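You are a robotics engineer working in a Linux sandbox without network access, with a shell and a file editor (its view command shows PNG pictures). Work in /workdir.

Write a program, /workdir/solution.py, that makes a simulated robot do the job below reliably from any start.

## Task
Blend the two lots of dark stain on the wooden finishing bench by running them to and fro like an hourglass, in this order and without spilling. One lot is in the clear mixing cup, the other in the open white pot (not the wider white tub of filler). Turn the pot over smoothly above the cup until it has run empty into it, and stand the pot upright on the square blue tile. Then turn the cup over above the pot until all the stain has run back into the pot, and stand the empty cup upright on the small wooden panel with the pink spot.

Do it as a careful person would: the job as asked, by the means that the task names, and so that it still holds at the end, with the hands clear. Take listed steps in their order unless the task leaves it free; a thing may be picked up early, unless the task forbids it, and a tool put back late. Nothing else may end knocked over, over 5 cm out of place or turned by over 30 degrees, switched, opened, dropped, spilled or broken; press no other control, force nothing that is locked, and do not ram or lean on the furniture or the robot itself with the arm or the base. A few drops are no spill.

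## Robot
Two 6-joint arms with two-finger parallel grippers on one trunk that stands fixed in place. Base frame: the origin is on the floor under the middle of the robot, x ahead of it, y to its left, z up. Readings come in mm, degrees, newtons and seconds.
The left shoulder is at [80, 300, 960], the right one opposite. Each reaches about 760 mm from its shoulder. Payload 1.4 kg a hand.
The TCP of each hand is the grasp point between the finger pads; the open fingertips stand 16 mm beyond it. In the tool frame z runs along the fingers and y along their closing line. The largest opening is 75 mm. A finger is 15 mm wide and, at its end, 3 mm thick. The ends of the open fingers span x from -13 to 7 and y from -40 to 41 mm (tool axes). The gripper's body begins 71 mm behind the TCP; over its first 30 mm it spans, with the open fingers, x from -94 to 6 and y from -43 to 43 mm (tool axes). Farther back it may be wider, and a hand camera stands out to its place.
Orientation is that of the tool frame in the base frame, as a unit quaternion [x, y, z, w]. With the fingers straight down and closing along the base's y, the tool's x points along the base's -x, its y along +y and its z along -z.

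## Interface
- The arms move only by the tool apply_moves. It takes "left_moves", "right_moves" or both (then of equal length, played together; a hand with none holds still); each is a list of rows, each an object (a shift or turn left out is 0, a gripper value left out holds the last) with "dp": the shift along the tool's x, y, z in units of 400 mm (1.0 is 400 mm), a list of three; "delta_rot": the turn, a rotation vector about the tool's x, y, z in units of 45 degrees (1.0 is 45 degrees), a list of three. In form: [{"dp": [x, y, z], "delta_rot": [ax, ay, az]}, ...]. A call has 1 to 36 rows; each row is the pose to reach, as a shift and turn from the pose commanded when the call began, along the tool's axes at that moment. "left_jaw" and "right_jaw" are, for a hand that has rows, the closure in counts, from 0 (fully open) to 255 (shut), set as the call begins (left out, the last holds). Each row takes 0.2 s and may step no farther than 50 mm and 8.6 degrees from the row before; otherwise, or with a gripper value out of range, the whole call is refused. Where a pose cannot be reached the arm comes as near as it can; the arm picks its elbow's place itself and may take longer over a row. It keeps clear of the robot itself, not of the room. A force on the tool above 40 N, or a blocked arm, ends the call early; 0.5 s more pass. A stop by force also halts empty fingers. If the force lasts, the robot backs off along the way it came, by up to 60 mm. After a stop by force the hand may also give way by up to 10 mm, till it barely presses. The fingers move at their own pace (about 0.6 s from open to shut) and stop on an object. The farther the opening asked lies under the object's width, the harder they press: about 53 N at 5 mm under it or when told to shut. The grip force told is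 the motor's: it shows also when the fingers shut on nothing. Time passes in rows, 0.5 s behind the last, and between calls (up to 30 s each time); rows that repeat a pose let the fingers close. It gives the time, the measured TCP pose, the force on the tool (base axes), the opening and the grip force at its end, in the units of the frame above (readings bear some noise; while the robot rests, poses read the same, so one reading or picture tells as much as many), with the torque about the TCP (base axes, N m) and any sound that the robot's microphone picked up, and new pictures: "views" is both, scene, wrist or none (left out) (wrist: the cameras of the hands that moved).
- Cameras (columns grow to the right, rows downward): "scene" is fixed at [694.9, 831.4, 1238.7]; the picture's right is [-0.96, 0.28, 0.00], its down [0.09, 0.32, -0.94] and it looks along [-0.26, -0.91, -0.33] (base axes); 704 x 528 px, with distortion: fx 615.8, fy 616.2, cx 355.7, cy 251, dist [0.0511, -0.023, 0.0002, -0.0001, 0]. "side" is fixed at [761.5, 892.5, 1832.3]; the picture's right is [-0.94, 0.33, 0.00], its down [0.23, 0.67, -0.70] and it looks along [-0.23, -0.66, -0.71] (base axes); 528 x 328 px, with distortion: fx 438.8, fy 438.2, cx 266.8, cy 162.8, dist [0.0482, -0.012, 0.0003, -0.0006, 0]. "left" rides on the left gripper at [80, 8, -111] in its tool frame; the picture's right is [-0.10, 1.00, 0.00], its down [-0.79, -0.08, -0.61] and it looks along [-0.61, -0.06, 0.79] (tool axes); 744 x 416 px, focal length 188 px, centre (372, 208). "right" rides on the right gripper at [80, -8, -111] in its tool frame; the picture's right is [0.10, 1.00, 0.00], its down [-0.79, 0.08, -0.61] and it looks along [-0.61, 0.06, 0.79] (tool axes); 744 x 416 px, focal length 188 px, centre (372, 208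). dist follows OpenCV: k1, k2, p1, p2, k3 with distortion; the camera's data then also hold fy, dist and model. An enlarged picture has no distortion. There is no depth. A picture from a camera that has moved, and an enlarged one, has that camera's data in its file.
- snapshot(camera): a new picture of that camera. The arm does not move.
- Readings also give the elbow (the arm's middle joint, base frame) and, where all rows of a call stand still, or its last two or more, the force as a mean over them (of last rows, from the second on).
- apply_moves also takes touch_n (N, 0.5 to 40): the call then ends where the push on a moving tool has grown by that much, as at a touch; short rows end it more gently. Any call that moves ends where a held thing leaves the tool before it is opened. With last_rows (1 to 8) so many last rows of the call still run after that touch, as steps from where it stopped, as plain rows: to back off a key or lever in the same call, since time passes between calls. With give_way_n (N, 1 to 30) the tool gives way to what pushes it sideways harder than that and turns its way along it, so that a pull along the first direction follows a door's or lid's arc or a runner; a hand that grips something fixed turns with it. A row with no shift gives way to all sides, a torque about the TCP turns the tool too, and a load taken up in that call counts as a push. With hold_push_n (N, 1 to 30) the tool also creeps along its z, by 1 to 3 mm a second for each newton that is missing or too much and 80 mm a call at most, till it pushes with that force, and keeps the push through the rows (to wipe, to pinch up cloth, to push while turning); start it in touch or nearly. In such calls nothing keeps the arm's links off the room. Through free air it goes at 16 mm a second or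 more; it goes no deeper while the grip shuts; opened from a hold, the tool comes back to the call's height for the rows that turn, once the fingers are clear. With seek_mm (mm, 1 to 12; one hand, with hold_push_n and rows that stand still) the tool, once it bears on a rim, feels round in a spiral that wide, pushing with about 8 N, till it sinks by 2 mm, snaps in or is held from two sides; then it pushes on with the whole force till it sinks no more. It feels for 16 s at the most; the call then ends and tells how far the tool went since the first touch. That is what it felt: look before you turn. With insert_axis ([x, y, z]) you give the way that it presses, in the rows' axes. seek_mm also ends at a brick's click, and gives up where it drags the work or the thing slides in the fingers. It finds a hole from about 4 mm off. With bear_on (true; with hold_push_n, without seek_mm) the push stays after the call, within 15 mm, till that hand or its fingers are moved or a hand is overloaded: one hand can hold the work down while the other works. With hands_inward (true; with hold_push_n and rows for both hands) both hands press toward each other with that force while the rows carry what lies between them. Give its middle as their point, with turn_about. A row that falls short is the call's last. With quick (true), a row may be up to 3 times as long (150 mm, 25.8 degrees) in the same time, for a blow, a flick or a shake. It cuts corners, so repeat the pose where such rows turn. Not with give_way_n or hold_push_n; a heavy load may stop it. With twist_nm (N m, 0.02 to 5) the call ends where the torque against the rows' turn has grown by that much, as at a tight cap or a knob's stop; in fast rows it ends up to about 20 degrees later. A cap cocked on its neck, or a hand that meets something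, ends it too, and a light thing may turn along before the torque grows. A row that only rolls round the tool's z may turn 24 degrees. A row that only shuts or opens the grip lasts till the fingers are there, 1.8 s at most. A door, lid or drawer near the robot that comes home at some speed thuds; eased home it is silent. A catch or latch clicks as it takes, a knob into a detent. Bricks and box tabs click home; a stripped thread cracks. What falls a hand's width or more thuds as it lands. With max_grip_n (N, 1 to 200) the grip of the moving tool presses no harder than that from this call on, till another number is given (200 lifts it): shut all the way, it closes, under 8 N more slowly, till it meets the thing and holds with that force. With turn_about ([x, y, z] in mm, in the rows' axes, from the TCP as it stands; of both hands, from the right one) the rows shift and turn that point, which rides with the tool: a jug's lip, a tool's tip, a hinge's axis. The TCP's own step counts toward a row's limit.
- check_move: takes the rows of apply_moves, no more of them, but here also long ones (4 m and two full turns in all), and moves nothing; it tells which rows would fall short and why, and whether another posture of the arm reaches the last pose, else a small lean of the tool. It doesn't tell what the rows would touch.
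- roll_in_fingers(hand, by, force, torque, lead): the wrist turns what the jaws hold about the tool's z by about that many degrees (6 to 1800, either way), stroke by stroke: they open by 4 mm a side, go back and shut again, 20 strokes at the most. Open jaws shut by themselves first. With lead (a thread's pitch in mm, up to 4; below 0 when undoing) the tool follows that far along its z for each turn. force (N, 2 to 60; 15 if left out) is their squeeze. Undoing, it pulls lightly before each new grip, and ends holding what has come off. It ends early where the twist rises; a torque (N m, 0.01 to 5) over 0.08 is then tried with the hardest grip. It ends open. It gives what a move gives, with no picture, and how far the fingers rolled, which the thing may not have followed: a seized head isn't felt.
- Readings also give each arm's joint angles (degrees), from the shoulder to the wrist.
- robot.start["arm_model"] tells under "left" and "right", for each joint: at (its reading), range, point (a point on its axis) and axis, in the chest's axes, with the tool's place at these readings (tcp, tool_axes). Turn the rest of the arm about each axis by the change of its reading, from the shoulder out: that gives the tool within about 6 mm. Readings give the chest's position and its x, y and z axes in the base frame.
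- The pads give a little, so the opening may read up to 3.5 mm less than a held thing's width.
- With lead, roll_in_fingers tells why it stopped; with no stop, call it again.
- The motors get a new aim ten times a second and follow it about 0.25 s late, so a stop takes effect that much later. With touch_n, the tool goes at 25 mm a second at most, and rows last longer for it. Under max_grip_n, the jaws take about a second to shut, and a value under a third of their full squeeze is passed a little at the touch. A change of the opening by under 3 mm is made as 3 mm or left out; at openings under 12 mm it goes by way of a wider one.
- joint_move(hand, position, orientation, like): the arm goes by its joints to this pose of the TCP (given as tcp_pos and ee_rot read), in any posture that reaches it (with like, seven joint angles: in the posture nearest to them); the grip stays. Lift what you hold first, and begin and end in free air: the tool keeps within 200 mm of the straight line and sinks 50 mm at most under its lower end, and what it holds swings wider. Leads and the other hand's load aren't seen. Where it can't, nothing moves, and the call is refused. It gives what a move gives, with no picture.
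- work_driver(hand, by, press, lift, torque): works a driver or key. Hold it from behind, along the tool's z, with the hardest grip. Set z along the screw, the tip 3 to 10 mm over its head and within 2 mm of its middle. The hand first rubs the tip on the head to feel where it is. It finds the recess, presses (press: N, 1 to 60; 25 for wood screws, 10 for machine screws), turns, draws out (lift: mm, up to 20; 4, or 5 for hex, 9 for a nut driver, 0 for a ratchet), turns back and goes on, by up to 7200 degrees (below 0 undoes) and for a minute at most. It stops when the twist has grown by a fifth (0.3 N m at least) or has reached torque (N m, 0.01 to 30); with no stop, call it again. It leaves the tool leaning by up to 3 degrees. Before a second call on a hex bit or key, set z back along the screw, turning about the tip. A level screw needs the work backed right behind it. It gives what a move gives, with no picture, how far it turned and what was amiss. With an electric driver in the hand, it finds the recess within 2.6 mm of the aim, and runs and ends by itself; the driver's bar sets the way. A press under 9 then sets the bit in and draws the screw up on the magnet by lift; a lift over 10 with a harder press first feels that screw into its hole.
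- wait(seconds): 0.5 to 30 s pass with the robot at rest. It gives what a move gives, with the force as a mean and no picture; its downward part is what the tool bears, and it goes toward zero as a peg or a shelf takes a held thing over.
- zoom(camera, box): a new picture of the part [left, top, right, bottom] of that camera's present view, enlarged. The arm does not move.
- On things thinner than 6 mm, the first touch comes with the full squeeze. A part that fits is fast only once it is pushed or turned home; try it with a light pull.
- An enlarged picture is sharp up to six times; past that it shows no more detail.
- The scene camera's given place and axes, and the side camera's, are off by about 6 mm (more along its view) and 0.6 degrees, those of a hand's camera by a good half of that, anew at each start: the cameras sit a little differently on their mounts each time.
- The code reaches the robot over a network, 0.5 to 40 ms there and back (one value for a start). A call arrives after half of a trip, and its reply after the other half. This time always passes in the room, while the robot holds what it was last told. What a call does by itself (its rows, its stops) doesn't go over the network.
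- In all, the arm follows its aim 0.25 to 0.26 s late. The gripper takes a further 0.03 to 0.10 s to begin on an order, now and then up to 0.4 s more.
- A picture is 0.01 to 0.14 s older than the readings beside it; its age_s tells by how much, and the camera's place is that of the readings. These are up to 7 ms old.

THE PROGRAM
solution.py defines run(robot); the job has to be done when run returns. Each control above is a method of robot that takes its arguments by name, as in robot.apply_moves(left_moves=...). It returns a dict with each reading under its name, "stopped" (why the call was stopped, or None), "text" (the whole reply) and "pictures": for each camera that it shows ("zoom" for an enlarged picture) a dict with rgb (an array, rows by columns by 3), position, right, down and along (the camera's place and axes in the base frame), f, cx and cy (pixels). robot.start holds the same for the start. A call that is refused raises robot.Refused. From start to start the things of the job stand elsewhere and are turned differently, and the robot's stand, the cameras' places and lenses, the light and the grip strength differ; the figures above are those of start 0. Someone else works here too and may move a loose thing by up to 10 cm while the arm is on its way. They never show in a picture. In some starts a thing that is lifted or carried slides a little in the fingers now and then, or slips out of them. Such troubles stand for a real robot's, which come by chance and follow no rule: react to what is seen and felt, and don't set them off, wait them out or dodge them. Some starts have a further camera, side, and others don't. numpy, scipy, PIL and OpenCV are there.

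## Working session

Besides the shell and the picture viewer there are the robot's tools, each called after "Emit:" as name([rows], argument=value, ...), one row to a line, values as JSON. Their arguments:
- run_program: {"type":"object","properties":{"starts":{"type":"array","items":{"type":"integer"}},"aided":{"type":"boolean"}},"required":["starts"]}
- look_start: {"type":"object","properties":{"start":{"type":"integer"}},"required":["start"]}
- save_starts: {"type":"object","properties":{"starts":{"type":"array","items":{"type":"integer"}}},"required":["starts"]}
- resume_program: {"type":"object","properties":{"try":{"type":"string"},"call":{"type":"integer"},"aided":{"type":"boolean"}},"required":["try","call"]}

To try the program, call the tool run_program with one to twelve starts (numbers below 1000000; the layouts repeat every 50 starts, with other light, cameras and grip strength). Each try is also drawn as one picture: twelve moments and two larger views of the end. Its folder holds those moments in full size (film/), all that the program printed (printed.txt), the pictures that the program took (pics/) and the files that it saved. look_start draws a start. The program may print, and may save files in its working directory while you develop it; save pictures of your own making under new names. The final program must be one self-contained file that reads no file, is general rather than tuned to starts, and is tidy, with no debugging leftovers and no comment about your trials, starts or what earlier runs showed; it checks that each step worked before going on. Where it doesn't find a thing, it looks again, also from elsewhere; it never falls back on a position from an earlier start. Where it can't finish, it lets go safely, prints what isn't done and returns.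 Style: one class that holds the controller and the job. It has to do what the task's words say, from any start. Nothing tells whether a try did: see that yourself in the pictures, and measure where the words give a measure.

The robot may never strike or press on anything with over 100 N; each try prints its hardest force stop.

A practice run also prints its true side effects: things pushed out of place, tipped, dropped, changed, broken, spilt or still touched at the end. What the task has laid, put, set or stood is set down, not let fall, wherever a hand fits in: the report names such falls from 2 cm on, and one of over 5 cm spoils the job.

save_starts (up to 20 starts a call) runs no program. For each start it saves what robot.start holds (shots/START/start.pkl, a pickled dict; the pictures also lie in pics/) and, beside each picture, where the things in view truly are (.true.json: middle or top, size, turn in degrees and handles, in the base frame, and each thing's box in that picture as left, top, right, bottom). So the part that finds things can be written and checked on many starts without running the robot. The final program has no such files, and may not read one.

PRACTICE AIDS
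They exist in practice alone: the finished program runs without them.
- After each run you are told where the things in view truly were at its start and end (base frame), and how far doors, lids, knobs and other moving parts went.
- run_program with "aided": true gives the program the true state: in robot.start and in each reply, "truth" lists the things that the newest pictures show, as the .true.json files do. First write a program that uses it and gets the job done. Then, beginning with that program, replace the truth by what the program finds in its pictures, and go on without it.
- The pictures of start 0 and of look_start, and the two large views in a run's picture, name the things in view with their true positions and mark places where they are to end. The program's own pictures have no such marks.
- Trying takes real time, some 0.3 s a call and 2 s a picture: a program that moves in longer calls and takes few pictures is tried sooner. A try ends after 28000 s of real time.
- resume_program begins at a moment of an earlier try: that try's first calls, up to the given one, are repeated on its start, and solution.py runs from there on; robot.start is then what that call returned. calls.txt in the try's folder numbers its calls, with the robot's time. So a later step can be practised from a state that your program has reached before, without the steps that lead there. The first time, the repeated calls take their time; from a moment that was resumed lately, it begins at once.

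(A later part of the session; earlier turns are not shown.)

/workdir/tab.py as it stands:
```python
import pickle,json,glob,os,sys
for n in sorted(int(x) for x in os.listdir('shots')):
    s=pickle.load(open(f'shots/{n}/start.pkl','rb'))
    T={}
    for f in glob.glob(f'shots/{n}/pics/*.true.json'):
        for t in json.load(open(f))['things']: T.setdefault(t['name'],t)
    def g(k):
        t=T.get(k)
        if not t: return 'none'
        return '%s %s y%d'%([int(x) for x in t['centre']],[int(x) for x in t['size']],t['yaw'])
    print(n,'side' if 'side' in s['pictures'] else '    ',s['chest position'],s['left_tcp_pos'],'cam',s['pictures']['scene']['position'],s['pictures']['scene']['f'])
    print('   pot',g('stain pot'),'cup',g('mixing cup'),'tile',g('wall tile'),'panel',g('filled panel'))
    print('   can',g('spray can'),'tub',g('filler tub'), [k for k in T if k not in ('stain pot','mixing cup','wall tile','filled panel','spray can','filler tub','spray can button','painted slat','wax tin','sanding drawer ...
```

```bash
cd /workdir; python3 tab.py | tail -60; cat > mont.py <<'E'
import sys,cv2,numpy as np
cam=sys.argv[1]; ids=sys.argv[3:]
ims=[]
for i in ids:
    im=cv2.imread(f'shots/{i}/pics/000_{cam}.png'); cv2.putText(im,i,(5,20),0,0.7,(0,255,255),2); ims.append(im)
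while len(ims)%3: ims.append(ims[0]*0)
cv2.imwrite(sys.argv[2],np.vstack([np.hstack(ims[i:i+3]) for i in range(0,len(ims),3)]))
E
mkdir -p v; python3 mont.py scene v/m1.png 1 2 7 8 13 17 25 37 38
```

```text
40 side [-0.0, -0.1, 960.0] [393.2, 297.4, 891.1] cam [ 478.3  304.5 1830.3] 574.5
   pot [588, -53, 900] [90, 88, 100] y14 cup [559, 80, 895] [88, 86, 90] y-176 tile [562, -230, 853] [100, 100, 7] y-175 panel [600, 237, 859] [160, 110, 18] y-90
   can [560, -330, 933] [64, 64, 166] y90 tub [560, 397, 900] [128, 128, 100] y-90 ['mixer speed dial']
41 side [-0.1, 0.2, 960.0] [397.1, 300.5, 885.7] cam [ 297.5 -114.8 1833.3] 657.8
   pot [602, -16, 900] [90, 88, 100] y37 cup [630, 102, 895] [88, 86, 90] y180 tile [639, -162, 853] [100, 100, 7] y89 panel [540, 235, 859] [160, 110, 18] y-10
   can [560, -330, 933] [64, 64, 166] y90 tub [560, 402, 900] [128, 128, 100] y-90 ['mixer speed dial']
42 side [0.1, 0.1, 959.9] [397.6, 297.9, 885.3] cam [ 208.1  203.6 1819.6] 729.7
   pot [551, -16, 900] [90, 88, 100] y21 cup [588, 100, 895] [88, 86, 90] y-93 tile [554, -218, 853] [100, 100, 7] y-113 panel [600, 242, 859] [160, 110, 18] y-90
   can [560, -330, 933] [64, 64, 166] y90 tub [560, 402, 900] [128, 128, 100] y-90 ['mixer speed dial']
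43 side [-0.0, -0.1, 960.0] [397.3, 297.7, 885.5] cam [ 508.   184.6 1860.8] 629.6
   pot [643, -2, 900] [90, 88, 100] y165 cup [605, 118, 895] [88, 86, 90] y5 tile [625, -131, 853] [100, 100, 7] y-87 panel [542, 260, 859] [160, 110, 18] y16
   can [560, -330, 933] [64, 64, 166] y90 tub [531, 450, 900] [128, 128, 100] y-90 ['mixer speed dial']
44 side [0.0, -0.1, 959.9] [397.2, 299.4, 884.1] cam [ 376.9 -204.  1852.7] 534.0
   pot [526, -27, 900] [90, 88, 100] y-97 cup [635, 125, 895] [88, 86, 90] y-85 tile [541, -169, 853] [100, 100, 7] y-122 panel [566, 290, 859] [160, 110, 18] y-90
   can [560, -330, 933] [64, 64, 166] y90 tub [526, 450, 900] [128, 128, 100] y-90 ['mixer speed dial']
45 side [-0.0, 0.1, 960.1] [397.0, 301.1, 886.3] cam [ 647.8 -188.2 1854.4] 682.9
   pot [584, 17, 900] [90, 88, 100] y81 cup [613, 142, 895] [88, 86, 90] y-39 tile [578, -132, 853] [100, 100, 7] y-43 panel [554, 324, 859] [160, 110, 18] y-95
   can [560, -280, 933] [64, 64, 166] y90 tub [520, 500, 900] [128, 128, 100] y-90 ['mixer speed dial']
46 side [0.0, 0.2, 959.9] [393.7, 299.6, 891.7] cam [ 889.6  810.1 1252. ] 613.1
   pot [661, 18, 900] [90, 88, 100] y48 cup [647, 172, 895] [88, 86, 90] y-62 tile [550, -139, 853] [100, 100, 7] y72 panel [556, 332, 859] [160, 110, 18] y-25
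   can [560, -330, 933] [64, 64, 166] y90 tub [560, 506, 900] [128, 128, 100] y-90 []
47 side [0.0, 0.0, 960.1] [306.5, 300.2, 884.4] cam [ 515.  -117.4 1860.7] 587.6
   pot [578, -56, 900] [90, 88, 100] y-4 cup [606, 63, 895] [88, 86, 90] y-85 tile [583, -226, 853] [100, 100, 7] y54 panel [563, 240, 859] [160, 110, 18] y-90
   can [560, -380, 933] [64, 64, 166] y90 tub [523, 400, 900] [128, 128, 100] y-90 ['mixer speed dial']
48 side [-0.1, 0.2, 960.1] [396.7, 298.2, 885.2] cam [ 292.9  205.2 1820.2] 653.8
   pot [621, -87, 900] [90, 88, 100] y-94 cup [718, 103, 895] [88, 86, 90] y-2 tile [660, -227, 853] [100, 100, 7] y-130 panel [650, 267, 859] [160, 110, 18] y-90
   can [610, -380, 933] [64, 64, 166] y90 tub [610, 427, 900] [128, 128, 100] y-90 ['mixer speed dial']
49 side [0.1, 0.0, 959.9] [396.7, 300.8, 886.6] cam [ 827.9  703.8 1357.2] 609.0
   pot [605, -110, 900] [90, 88, 100] y-20 cup [618, 58, 895] [88, 86, 90] y-55 tile [600, -236, 853] [100, 100, 7] y-180 panel [600, 234, 859] [160, 110, 18] y-90
   can [560, -330, 933] [64, 64, 166] y90 tub [560, 394, 900] [128, 128, 100] y-90 ['mixer speed dial']
50 side [0.1, -0.2, 960.0] [396.7, 299.6, 885.5] cam [ 663.5  809.2 1337.4] 607.7
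   pot [540, -26, 900] [90, 88, 100] y-125 cup [542, 119, 895] [88, 86, 90] y115 tile [586, -201, 853] [100, 100, 7] y-155 panel [561, 290, 859] [160, 110, 18] y-90
   can [560, -330, 933] [64, 64, 166] y90 tub [521, 450, 900] [128, 128, 100] y-90 ['mixer speed dial']
51 side [0.1, 0.1, 960.0] [399.4, 298.3, 884.6] cam [ 494.   -87.3 1867. ] 650.2
   pot [644, -42, 900] [90, 88, 100] y118 cup [590, 121, 895] [88, 86, 90] y24 tile [617, -198, 853] [100, 100, 7] y2 panel [557, 255, 859] [160, 110, 18] y173
   can [560, -330, 933] [64, 64, 166] y90 tub [560, 415, 900] [128, 128, 100] y-90 ['mixer speed dial']
52 side [0.1, -0.1, 960.1] [397.1, 300.8, 885.2] cam [ 742.3  877.6 1239.5] 619.1
   pot [714, 69, 900] [90, 88, 100] y85 cup [599, 169, 895] [88, 86, 90] y-99 tile [565, -100, 853] [100, 100, 7] y-9 panel [650, 325, 859] [160, 110, 18] y-90
   can [610, -330, 933] [64, 64, 166] y90 tub [610, 485, 900] [128, 128, 100] y-90 []
53 side [0.1, 0.1, 959.9] [397.7, 300.8, 885.6] cam [ 960.4  651.7 1325.7] 612.3
   pot [577, -39, 900] [90, 88, 100] y3 cup [555, 95, 895] [88, 86, 90] y54 tile [548, -200, 853] [100, 100, 7] y62 panel [546, 268, 859] [160, 110, 18] y-165
   can [560, -380, 933] [64, 64, 166] y90 tub [560, 432, 900] [128, 128, 100] y-90 ['mixer speed dial']
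54 side [0.1, -0.1, 960.2] [396.8, 299.8, 885.4] cam [ 579.6 -272.9 1846.1] 654.6
   pot [591, -4, 900] [90, 88, 100] y144 cup [612, 133, 895] [88, 86, 90] y-88 tile [627, -174, 853] [100, 100, 7] y-24 panel [625, 276, 859] [160, 110, 18] y-167
   can [560, -330, 933] [64, 64, 166] y90 tub [611, 450, 900] [128, 128, 100] y-90 ['mixer speed dial']
55 side [0.0, 0.1, 960.0] [396.7, 296.4, 886.2] cam [ 555.4 1520.5 1674.1] 729.7
   pot [585, -34, 900] [90, 88, 100] y170 cup [655, 146, 895] [88, 86, 90] y-177 tile [615, -219, 853] [100, 100, 7] y-115 panel [644, 290, 859] [160, 110, 18] y-90
   can [560, -330, 933] [64, 64, 166] y90 tub [604, 450, 900] [128, 128, 100] y-90 ['mixer speed dial']
56 side [-0.1, 0.1, 959.9] [398.5, 300.4, 885.0] cam [ 386.4  -54.2 1887.5] 598.3
   pot [579, -90, 900] [90, 88, 100] y141 cup [530, 102, 895] [88, 86, 90] y-180 tile [565, -246, 853] [100, 100, 7] y159 panel [555, 262, 859] [160, 110, 18] y95
   can [560, -380, 933] [64, 64, 166] y90 tub [560, 427, 900] [128, 128, 100] y-90 []
57 side [-0.0, 0.0, 960.0] [396.8, 299.5, 884.8] cam [ 950.1  638.2 1376.4] 628.2
   pot [521, -29, 900] [90, 88, 100] y-170 cup [615, 108, 895] [88, 86, 90] y177 tile [518, -213, 853] [100, 100, 7] y10 panel [520, 284, 859] [160, 110, 18] y82
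   can [560, -330, 933] [64, 64, 166] y90 tub [515, 450, 900] [128, 128, 100] y-90 []
58 side [0.0, -0.1, 960.1] [398.2, 298.7, 885.8] cam [ 495.2 -266.5 1844. ] 660.4
   pot [659, 12, 900] [90, 88, 100] y87 cup [553, 131, 895] [88, 86, 90] y110 tile [593, -137, 853] [100, 100, 7] y89 panel [568, 296, 859] [160, 110, 18] y165
   can [560, -280, 933] [64, 64, 166] y90 tub [560, 465, 900] [128, 128, 100] y-90 ['mixer speed dial']
59 side [-0.1, 0.2, 960.0] [398.4, 299.2, 884.7] cam [ 741.2  863.6 1230.8] 629.4
   pot [677, -22, 900] [90, 88, 100] y162 cup [578, 105, 895] [88, 86, 90] y-22 tile [631, -206, 853] [100, 100, 7] y129 panel [682, 290, 859] [160, 110, 18] y-90
   can [610, -330, 933] [64, 64, 166] y90 tub [642, 450, 900] [128, 128, 100] y-90 ['mixer speed dial']
```

View /workdir/v/m1.png

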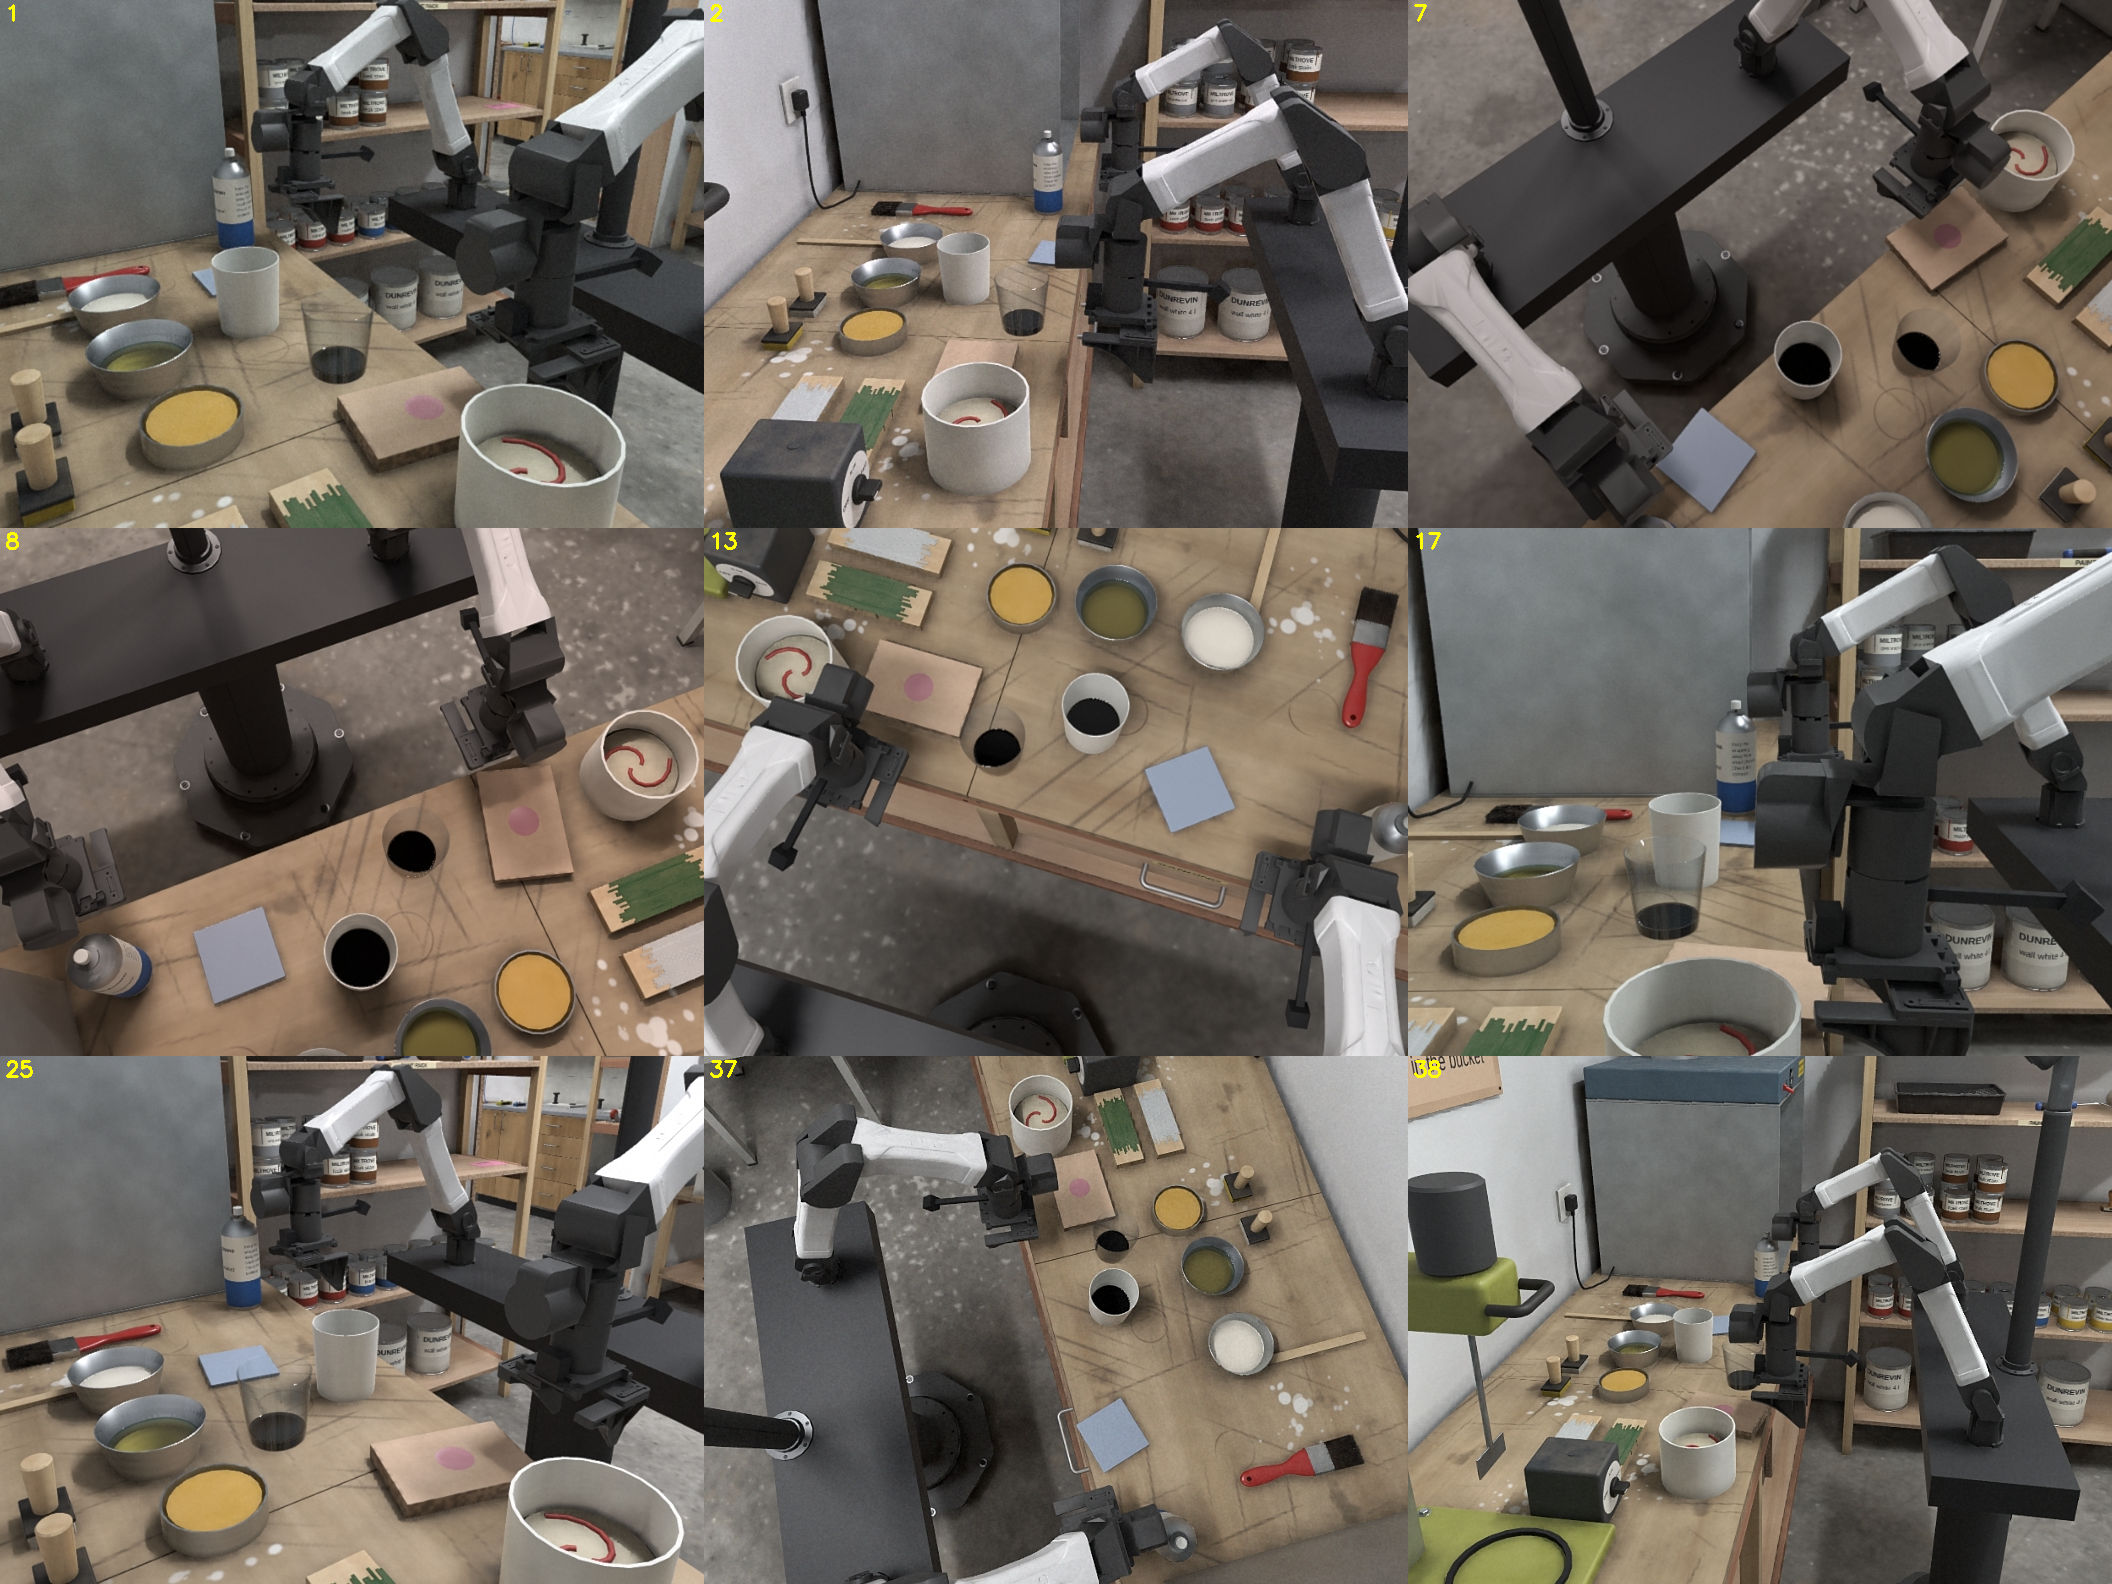

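```bash
cd /workdir; python3 mont.py side v/m2.png 1 2 7 8 13 17 25 37 38 40 44 47; python3 - <<'E'
import cv2,json,numpy as np
ims=[]
for n in [1,25,17,15,31,49]:
    im=cv2.imread(f'shots/{n}/pics/000_scene.png')
    T={t['name']:t for t in json.load(open(f'shots/{n}/pics/000_scene.true.json'))['things']}
    for k in ['stain pot','mixing cup']:
        b=T[k]['box']; cx,cy=(b[0]+b[2])//2,(b[1]+b[3])//2
        ims.append(cv2.resize(im[cy-60:cy+60,cx-55:cx+55],None,fx=4,fy=4,interpolation=cv2.INTER_CUBIC))
cv2.imwrite('v/m3.png',np.vstack([np.hstack(ims[i:i+4]) for i in range(0,12,4)]))
import pickle
for n in range(60):
    s=pickle.load(open(f'shots/{n}/start.pkl','rb'));p=s['pictures']['side'];print(n,p['position'],p['f'],p['rgb'].shape,s['pictures']['scene']['position'],s['pictures']['scene']['rgb'].shape,s['pictures']['left']['f'],s['right_tcp_pos'])
E
```

```text
0 [ 761.5  892.5 1832.3] 438.8 (328, 528, 3) [ 694.9  831.4 1238.7] (528, 704, 3) 187.6 [399.1, -300.6, 884.4]
1 [ 249.2 -470.4 1663.4] 324.5 (328, 528, 3) [ 896.   701.2 1274.2] (528, 704, 3) 187.6 [393.5, -297.3, 884.2]
2 [ 177.7  400.4 1757.9] 438.8 (328, 528, 3) [ 437.8 1189.7 1478.7] (528, 704, 3) 187.6 [397.6, -302.6, 884.5]
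3 [ 715.8 -485.3 1678.8] 400.0 (328, 528, 3) [ 594.9 1111.4 1525.5] (528, 704, 3) 187.6 [397.9, -300.1, 884.3]
4 [ 412.5 -626.  1594.3] 377.1 (328, 528, 3) [ 613.9  846.4 1270.2] (528, 704, 3) 187.6 [397.7, -300.8, 884.6]
5 [ 975.6 -448.7 1597.2] 425.1 (328, 528, 3) [ 651.5  815.8 1389.5] (528, 704, 3) 187.6 [398.9, -301.7, 885.2]
6 [ 728.2 -464.9 1689.9] 354.9 (328, 528, 3) [ 788.5  772.2 1255.7] (528, 704, 3) 187.6 [396.0, -300.3, 884.5]
7 [ 886.8  582.7 1525.3] 343.6 (328, 528, 3) [ 658.  -228.5 1820.6] (528, 704, 3) 187.6 [398.3, -300.0, 885.3]
8 [ 904.4  610.6 2023.8] 438.8 (328, 528, 3) [ 755.9  -36.8 1858.1] (528, 704, 3) 187.6 [398.0, -301.1, 885.1]
9 [ 924.5  358.8 1757.4] 315.4 (328, 528, 3) [ 665.5 1209.7 1363.2] (528, 704, 3) 187.6 [394.5, -302.4, 884.8]
10 [ 789.7  454.6 1750.7] 297.5 (328, 528, 3) [ 498.6  863.7 1365.2] (528, 704, 3) 187.6 [396.5, -297.7, 884.1]
11 [ 828.7  440.6 1691. ] 344.1 (328, 528, 3) [ 811.1 1135.9 1290. ] (528, 704, 3) 187.6 [397.1, -302.6, 884.3]
12 [ 994.9 -359.5 1663.1] 375.6 (328, 528, 3) [ 714.5  820.4 1228.5] (528, 704, 3) 187.6 [397.7, -300.6, 884.1]
13 [ 917.8 -275.6 1714.7] 438.8 (328, 528, 3) [ 286.1  -20.9 1873. ] (528, 704, 3) 187.6 [397.7, -300.0, 884.6]
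14 [ 962.1  113.3 1750.8] 438.8 (328, 528, 3) [ 476.1  856.4 1346.6] (528, 704, 3) 187.6 [398.4, -297.8, 884.4]
15 [ 622.6 1371.1 1928.2] 438.8 (328, 528, 3) [ 896.8  740.1 1316. ] (528, 704, 3) 187.6 [397.6, -300.5, 884.2]
16 [ 802.5 -472.  1690.2] 409.1 (328, 528, 3) [ 695.2  811.1 1390.8] (528, 704, 3) 187.6 [398.8, -302.7, 884.5]
17 [ 890.7  558.2 1969.7] 438.8 (328, 528, 3) [ 525.9  779.3 1219.2] (528, 704, 3) 187.6 [398.1, -301.6, 884.2]
18 [ 712.3 1319.3 2014.4] 438.8 (328, 528, 3) [ 589.   878.4 1263. ] (528, 704, 3) 187.6 [397.9, -303.0, 884.5]
19 [1014.8 -420.5 1603.2] 437.0 (328, 528, 3) [ 706.3  831.7 1294.9] (528, 704, 3) 187.6 [397.3, -301.0, 884.5]
20 [ 717.7 -421.7 1750.9] 372.6 (328, 528, 3) [ 622.9 1108.7 1531.9] (528, 704, 3) 187.6 [398.3, -299.3, 883.8]
21 [ 835.6 -435.  1642. ] 405.0 (328, 528, 3) [ 598.5  799.5 1249.2] (528, 704, 3) 187.6 [397.1, -302.7, 884.1]
22 [ 543.2 -457.5 1722.3] 352.7 (328, 528, 3) [ 537.3  839.1 1335. ] (528, 704, 3) 187.6 [397.6, -297.8, 884.6]
23 [ 787.6 -491.4 1626.6] 434.3 (328, 528, 3) [ 471.7 1108.9 1516.9] (528, 704, 3) 187.6 [397.4, -300.8, 884.3]
24 [ 317.8 -788.3 1880.1] 438.8 (328, 528, 3) [ 557.4  770.  1320.7] (528, 704, 3) 187.6 [398.7, -299.4, 884.4]
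25 [ 643.  -525.5 1657. ] 438.8 (328, 528, 3) [ 959.5  684.6 1275. ] (528, 704, 3) 187.6 [398.3, -297.8, 884.1]
26 [ 958.1 -333.9 1685.9] 438.8 (328, 528, 3) [ 525.8  869.7 1283.3] (528, 704, 3) 187.6 [398.7, -300.8, 884.5]
27 [ 779.  -379.6 1758.7] 419.5 (328, 528, 3) [ 959.7  766.1 1365.5] (528, 704, 3) 187.6 [397.6, -301.6, 884.3]
28 [ 920.5 -408.7 1661.3] 364.8 (328, 528, 3) [ 445.  1083.7 1477.4] (528, 704, 3) 187.6 [396.7, -300.5, 884.3]
29 [ 152.   468.3 1620.3] 343.6 (328, 528, 3) [ 645.8  -35.6 1885.7] (528, 704, 3) 187.6 [397.9, -300.3, 884.1]
30 [1008.6 -304.  1635.5] 434.9 (328, 528, 3) [ 541.9  814.5 1254. ] (528, 704, 3) 187.6 [397.5, -300.7, 884.5]
31 [  67.5 1155.1 1983.2] 438.8 (328, 528, 3) [ 948.8  648.5 1257.7] (528, 704, 3) 187.6 [396.1, -300.9, 884.5]
32 [ 857.2  544.8 1605. ] 328.6 (328, 528, 3) [ 567.6 -120.9 1882.8] (528, 704, 3) 187.6 [397.3, -300.6, 884.3]
33 [ 759.4  458.  1661.8] 330.3 (328, 528, 3) [ 342.9  -24.8 1851.8] (528, 704, 3) 187.6 [397.9, -302.8, 884.6]
34 [ 600.1 -496.9 1708.8] 425.9 (328, 528, 3) [ 515.3 1187.7 1342.5] (528, 704, 3) 187.6 [397.5, -300.7, 884.2]
35 [ 148.8 -668.5 1953.9] 438.8 (328, 528, 3) [ 328.1   95.3 1878.3] (528, 704, 3) 187.6 [396.5, -297.2, 884.3]
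36 [ 100.9  777.3 1894.9] 438.8 (328, 528, 3) [ 536.3  849.4 1320.4] (528, 704, 3) 187.6 [398.5, -302.6, 884.7]
37 [ 494.1  666.2 1689.1] 331.8 (328, 528, 3) [ 409.9 -170.4 1893.2] (528, 704, 3) 187.6 [397.9, -297.0, 884.5]
38 [ 912.2  873.2 1793.8] 438.8 (328, 528, 3) [ 300.5 1504.5 1627.6] (528, 704, 3) 187.6 [398.6, -301.0, 884.3]
39 [ 938.1 -451.4 1578.6] 434.4 (328, 528, 3) [ 572.2  776.8 1307.7] (528, 704, 3) 187.6 [397.1, -302.4, 884.1]
40 [ 910.7 -417.7 1626.4] 418.7 (328, 528, 3) [ 478.3  304.5 1830.3] (528, 704, 3) 187.6 [397.7, -298.5, 884.7]
41 [ 864.7 -399.7 1654.2] 389.4 (328, 528, 3) [ 297.5 -114.8 1833.3] (528, 704, 3) 187.6 [397.4, -300.3, 884.9]
42 [ 768.1  697.3 1976.8] 438.8 (328, 528, 3) [ 208.1  203.6 1819.6] (528, 704, 3) 187.6 [396.6, -299.4, 884.7]
43 [ 940.1 -395.5 1615.9] 425.8 (328, 528, 3) [ 508.   184.6 1860.8] (528, 704, 3) 187.6 [398.4, -300.9, 885.1]
44 [ 672.1  629.1 1619.4] 328.8 (328, 528, 3) [ 376.9 -204.  1852.7] (528, 704, 3) 187.6 [398.1, -300.3, 886.5]
45 [ 900.6  534.6 1628.1] 338.8 (328, 528, 3) [ 647.8 -188.2 1854.4] (528, 704, 3) 187.6 [397.0, -300.3, 885.3]
46 [ 272.9  531.8 1729.9] 398.7 (328, 528, 3) [ 889.6  810.1 1252. ] (528, 704, 3) 187.6 [397.4, -303.1, 884.5]
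47 [ 814.3 1084.3 2149.7] 438.8 (328, 528, 3) [ 515.  -117.4 1860.7] (528, 704, 3) 187.6 [399.0, -298.6, 884.3]
48 [ 416.8 -542.3 1649.9] 335.7 (328, 528, 3) [ 292.9  205.2 1820.2] (528, 704, 3) 187.6 [398.6, -299.5, 884.4]
49 [ 825.2 -424.2 1675.8] 377.0 (328, 528, 3) [ 827.9  703.8 1357.2] (528, 704, 3) 187.6 [399.1, -299.7, 885.2]
50 [ 948.2 -410.9 1589.8] 406.3 (328, 528, 3) [ 663.5  809.2 1337.4] (528, 704, 3) 187.6 [399.3, -299.5, 884.5]
51 [ 358.5 -625.3 1556.7] 379.0 (328, 528, 3) [ 494.   -87.3 1867. ] (528, 704, 3) 187.6 [393.5, -302.8, 884.5]
52 [ 251.9  596.2 1662.2] 409.4 (328, 528, 3) [ 742.3  877.6 1239.5] (528, 704, 3) 187.6 [397.8, -300.5, 884.2]
53 [ 804.3 -530.6 1594.4] 419.3 (328, 528, 3) [ 960.4  651.7 1325.7] (528, 704, 3) 187.6 [398.1, -300.1, 884.3]
54 [ 381.   742.1 1489. ] 406.3 (328, 528, 3) [ 579.6 -272.9 1846.1] (528, 704, 3) 187.6 [397.9, -297.2, 884.4]
55 [ 173.5  492.9 1691.2] 365.0 (328, 528, 3) [ 555.4 1520.5 1674.1] (528, 704, 3) 187.6 [398.9, -301.5, 885.3]
56 [ 962.9  193.4 1706.6] 398.4 (328, 528, 3) [ 386.4  -54.2 1887.5] (528, 704, 3) 187.6 [396.6, -300.4, 884.3]
57 [ 503.8 1081.1 1615. ] 438.8 (328, 528, 3) [ 950.1  638.2 1376.4] (528, 704, 3) 187.6 [398.0, -301.1, 884.4]
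58 [ -42.4  665.9 1911.7] 438.8 (328, 528, 3) [ 495.2 -266.5 1844. ] (528, 704, 3) 187.6 [397.8, -301.1, 885.3]
59 [ 237.9 -502.8 1669.6] 314.4 (328, 528, 3) [ 741.2  863.6 1230.8] (528, 704, 3) 187.6 [394.5, -300.7, 884.7]
```

View /workdir/v/m2.png

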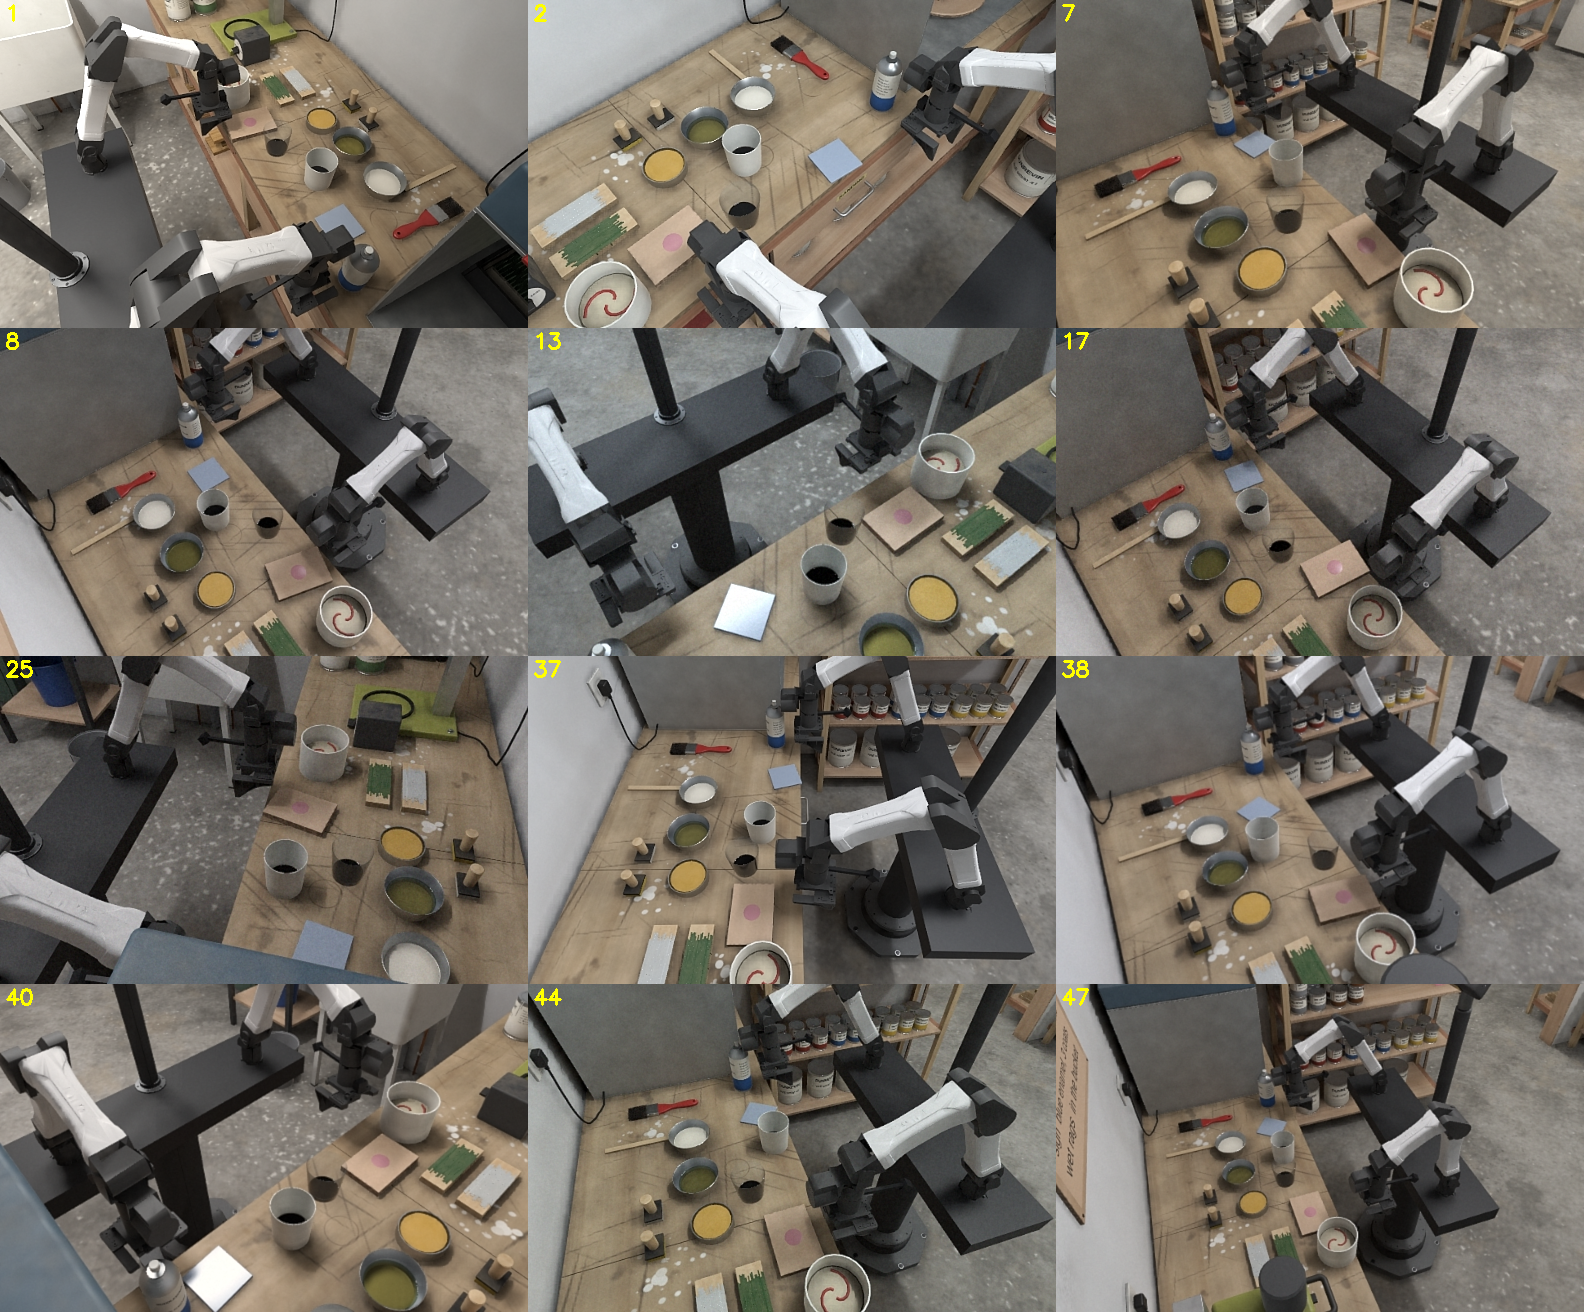

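View /workdir/v/m3.png

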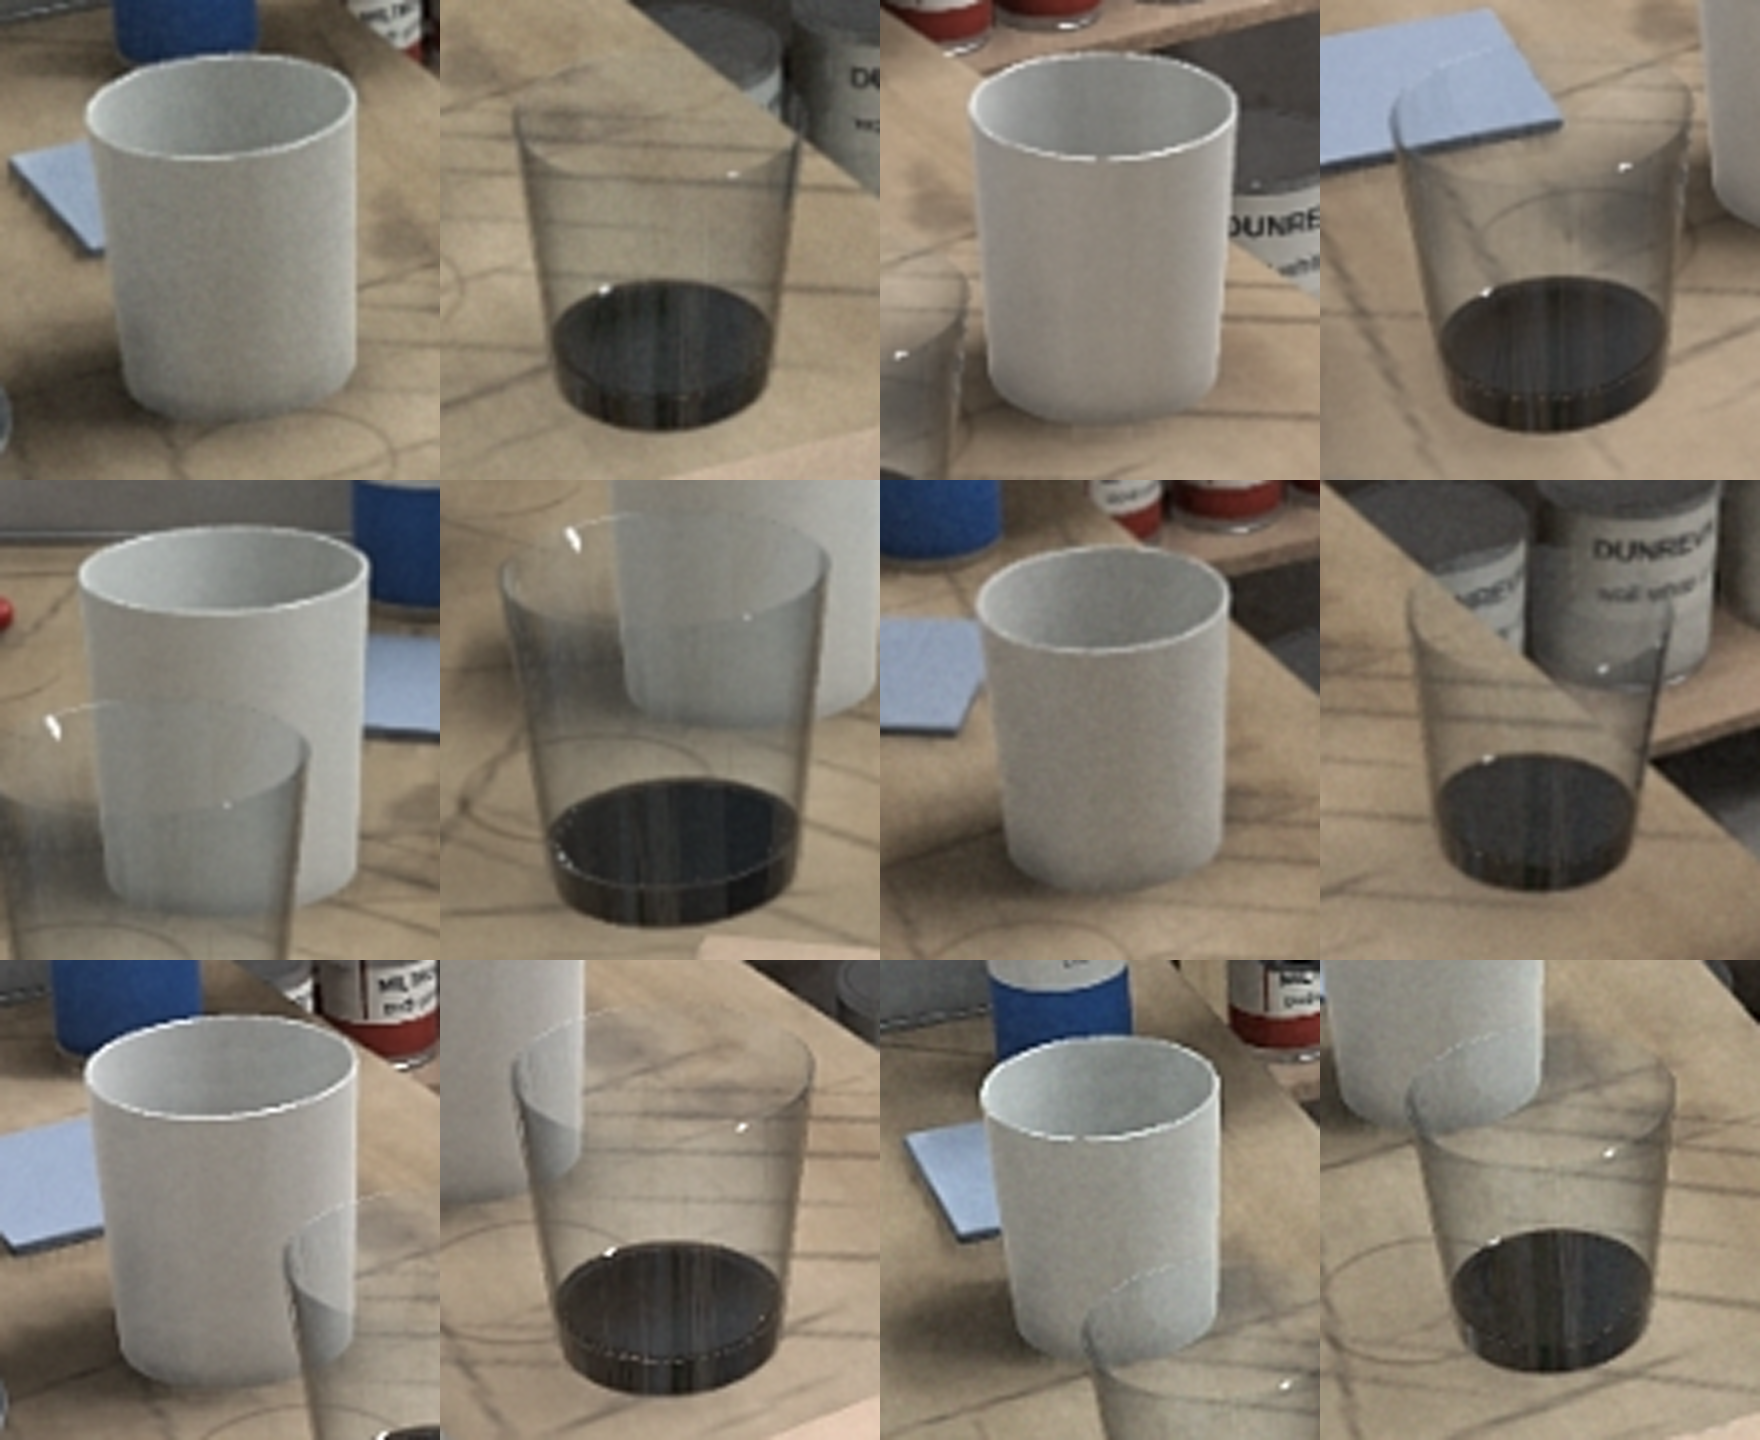

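```bash
cd /workdir; cat > kin0.py <<'E'
import pickle,numpy as np
from scipy.spatial.transform import Rotation as Ro
np.set_printoptions(precision=3,suppress=True,linewidth=150)
def zero(m,q):
    R=np.eye(3);t=np.zeros(3);out=[]
    for a,p,ax,qq in zip(m['at'],m['point'],m['axis'],q):
        p=np.array(p);ax=np.array(ax)
        if not ax.any(): continue
        out.append((R@p+t,R@ax))
        Rj=Ro.from_rotvec(ax/np.linalg.norm(ax)*np.radians(qq-a)).as_matrix()
        t=t+R@(p-Rj@p);R=R@Rj
    return out,R@m['tcp']+t,R@np.array(m['tool_axes']).T
for n in [0,1,14,47]:
    s=pickle.load(open(f'shots/{n}/start.pkl','rb'))
    for h in ['left','right']:
        m=s['arm_model'][h]
        o,p,R=zero(m,[0,0,0,90,0,90,0])
        print(n,h,m['at'],s[h+'_joint angles'],np.array(m['tcp'])+s['chest position']-s[h+'_tcp_pos'])
        if n in(0,47):
            for a in o: print('   ',a[0],a[1])
            print('   ',p,R.T.ravel())
E
python3 kin0.py
```

```text
0 left [-0.29, 26.72, 0.0, 93.18, 60.08, 89.54, -0.26] [-0.3, 26.7, 0.0, 93.2, 60.1, 89.5, -0.3] [0.1 0.  0.1]
    [ 60.  300.  -40.9] [ 0.  0. -1.]
    [ 80.    299.999   0.   ] [0. 1. 0.]
    [ 80.003 300.005 263.992] [0. 1. 0.]
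    [324.999 299.979 324.007] [0. 1. 0.]
    [399.013 299.977 363.482] [ 0. -0.  1.]
    [434.3   299.955 323.968] [-1.  0.  0.]
    [565.288 299.919 280.017] [-0. -0. -1.  0.  1. -0.  1. -0. -0.]
0 right [-0.31, 26.76, 0.0, 93.26, 59.47, 89.51, -0.26] [-0.3, 26.8, 0.0, 93.3, 59.5, 89.5, -0.3] [ 0.1 -0.1  0. ]
    [  60.  -300.   -40.9] [0. 0. 1.]
    [  80.    -299.992    0.   ] [-0.  1.  0.]
    [  80.043 -299.95   263.993] [-0.  1.  0.]
    [ 324.989 -299.94   323.988] [-0.  1.  0.]
    [ 399.044 -300.022  363.532] [-0.  0. -1.]
    [ 434.295 -300.035  324.014] [ 1.  0. -0.]
    [ 565.312 -299.985  280.04 ] [-0. -0. -1.  0.  1. -0.  1.  0. -0.]
1 left [-0.01, 26.58, 0.0, 93.22, 59.72, 90.36, -0.22] [0.0, 26.6, 0.0, 93.2, 59.7, 90.4, -0.2] [-0.3 -0.1  0.1]
1 right [0.28, 26.86, 0.0, 93.41, 60.59, 89.51, -0.31] [0.3, 26.9, 0.0, 93.4, 60.6, 89.5, -0.3] [-0.1  0.   0.1]
14 left [0.3, 26.33, 0.0, 92.21, 62.23, 90.44, -0.27] [0.3, 26.3, 0.0, 92.2, 62.2, 90.4, -0.3] [0.  0.1 0.1]
14 right [0.32, 26.8, 0.0, 93.26, 59.64, 89.98, 0.22] [0.3, 26.8, 0.0, 93.3, 59.6, 90.0, 0.2] [-0.1  0.  -0.1]
47 left [-0.18, 7.92, 0.0, 118.34, 53.45, 89.74, -0.2] [-0.2, 7.9, 0.0, 118.3, 53.5, 89.7, -0.2] [0.1 0.  0.1]
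    [ 60.  300.  -40.9] [ 0.  0. -1.]
    [ 80.    299.937   0.   ] [-0.  1.  0.]
    [ 80.021 300.021 264.021] [-0.  1.  0.]
    [325.033 299.989 323.937] [-0.  1.  0.]
    [399.034 299.966 363.463] [0. 0. 1.]
    [434.335 300.054 323.984] [-1. -0.  0.]
    [565.314 300.041 279.918] [-0.  0. -1. -0.  1.  0.  1.  0. -0.]
47 right [0.06, 26.86, 0.0, 93.19, 59.56, 89.57, -0.28] [0.1, 26.9, 0.0, 93.2, 59.6, 89.6, -0.3] [0.1 0.  0. ]
    [  60.  -300.   -40.9] [0. 0. 1.]
    [  80.    -300.021    0.   ] [-0.  1.  0.]
    [  80.027 -299.952  263.994] [-0.  1.  0.]
    [ 324.99  -300.006  324.03 ] [-0.  1.  0.]
    [ 399.061 -300.046  363.526] [ 0.  0. -1.]
    [ 434.294 -299.965  323.986] [ 1. -0.  0.]
    [ 565.3   -299.979  280.094] [ 0.  0. -1.  0.  1.  0.  1. -0.  0.]
```

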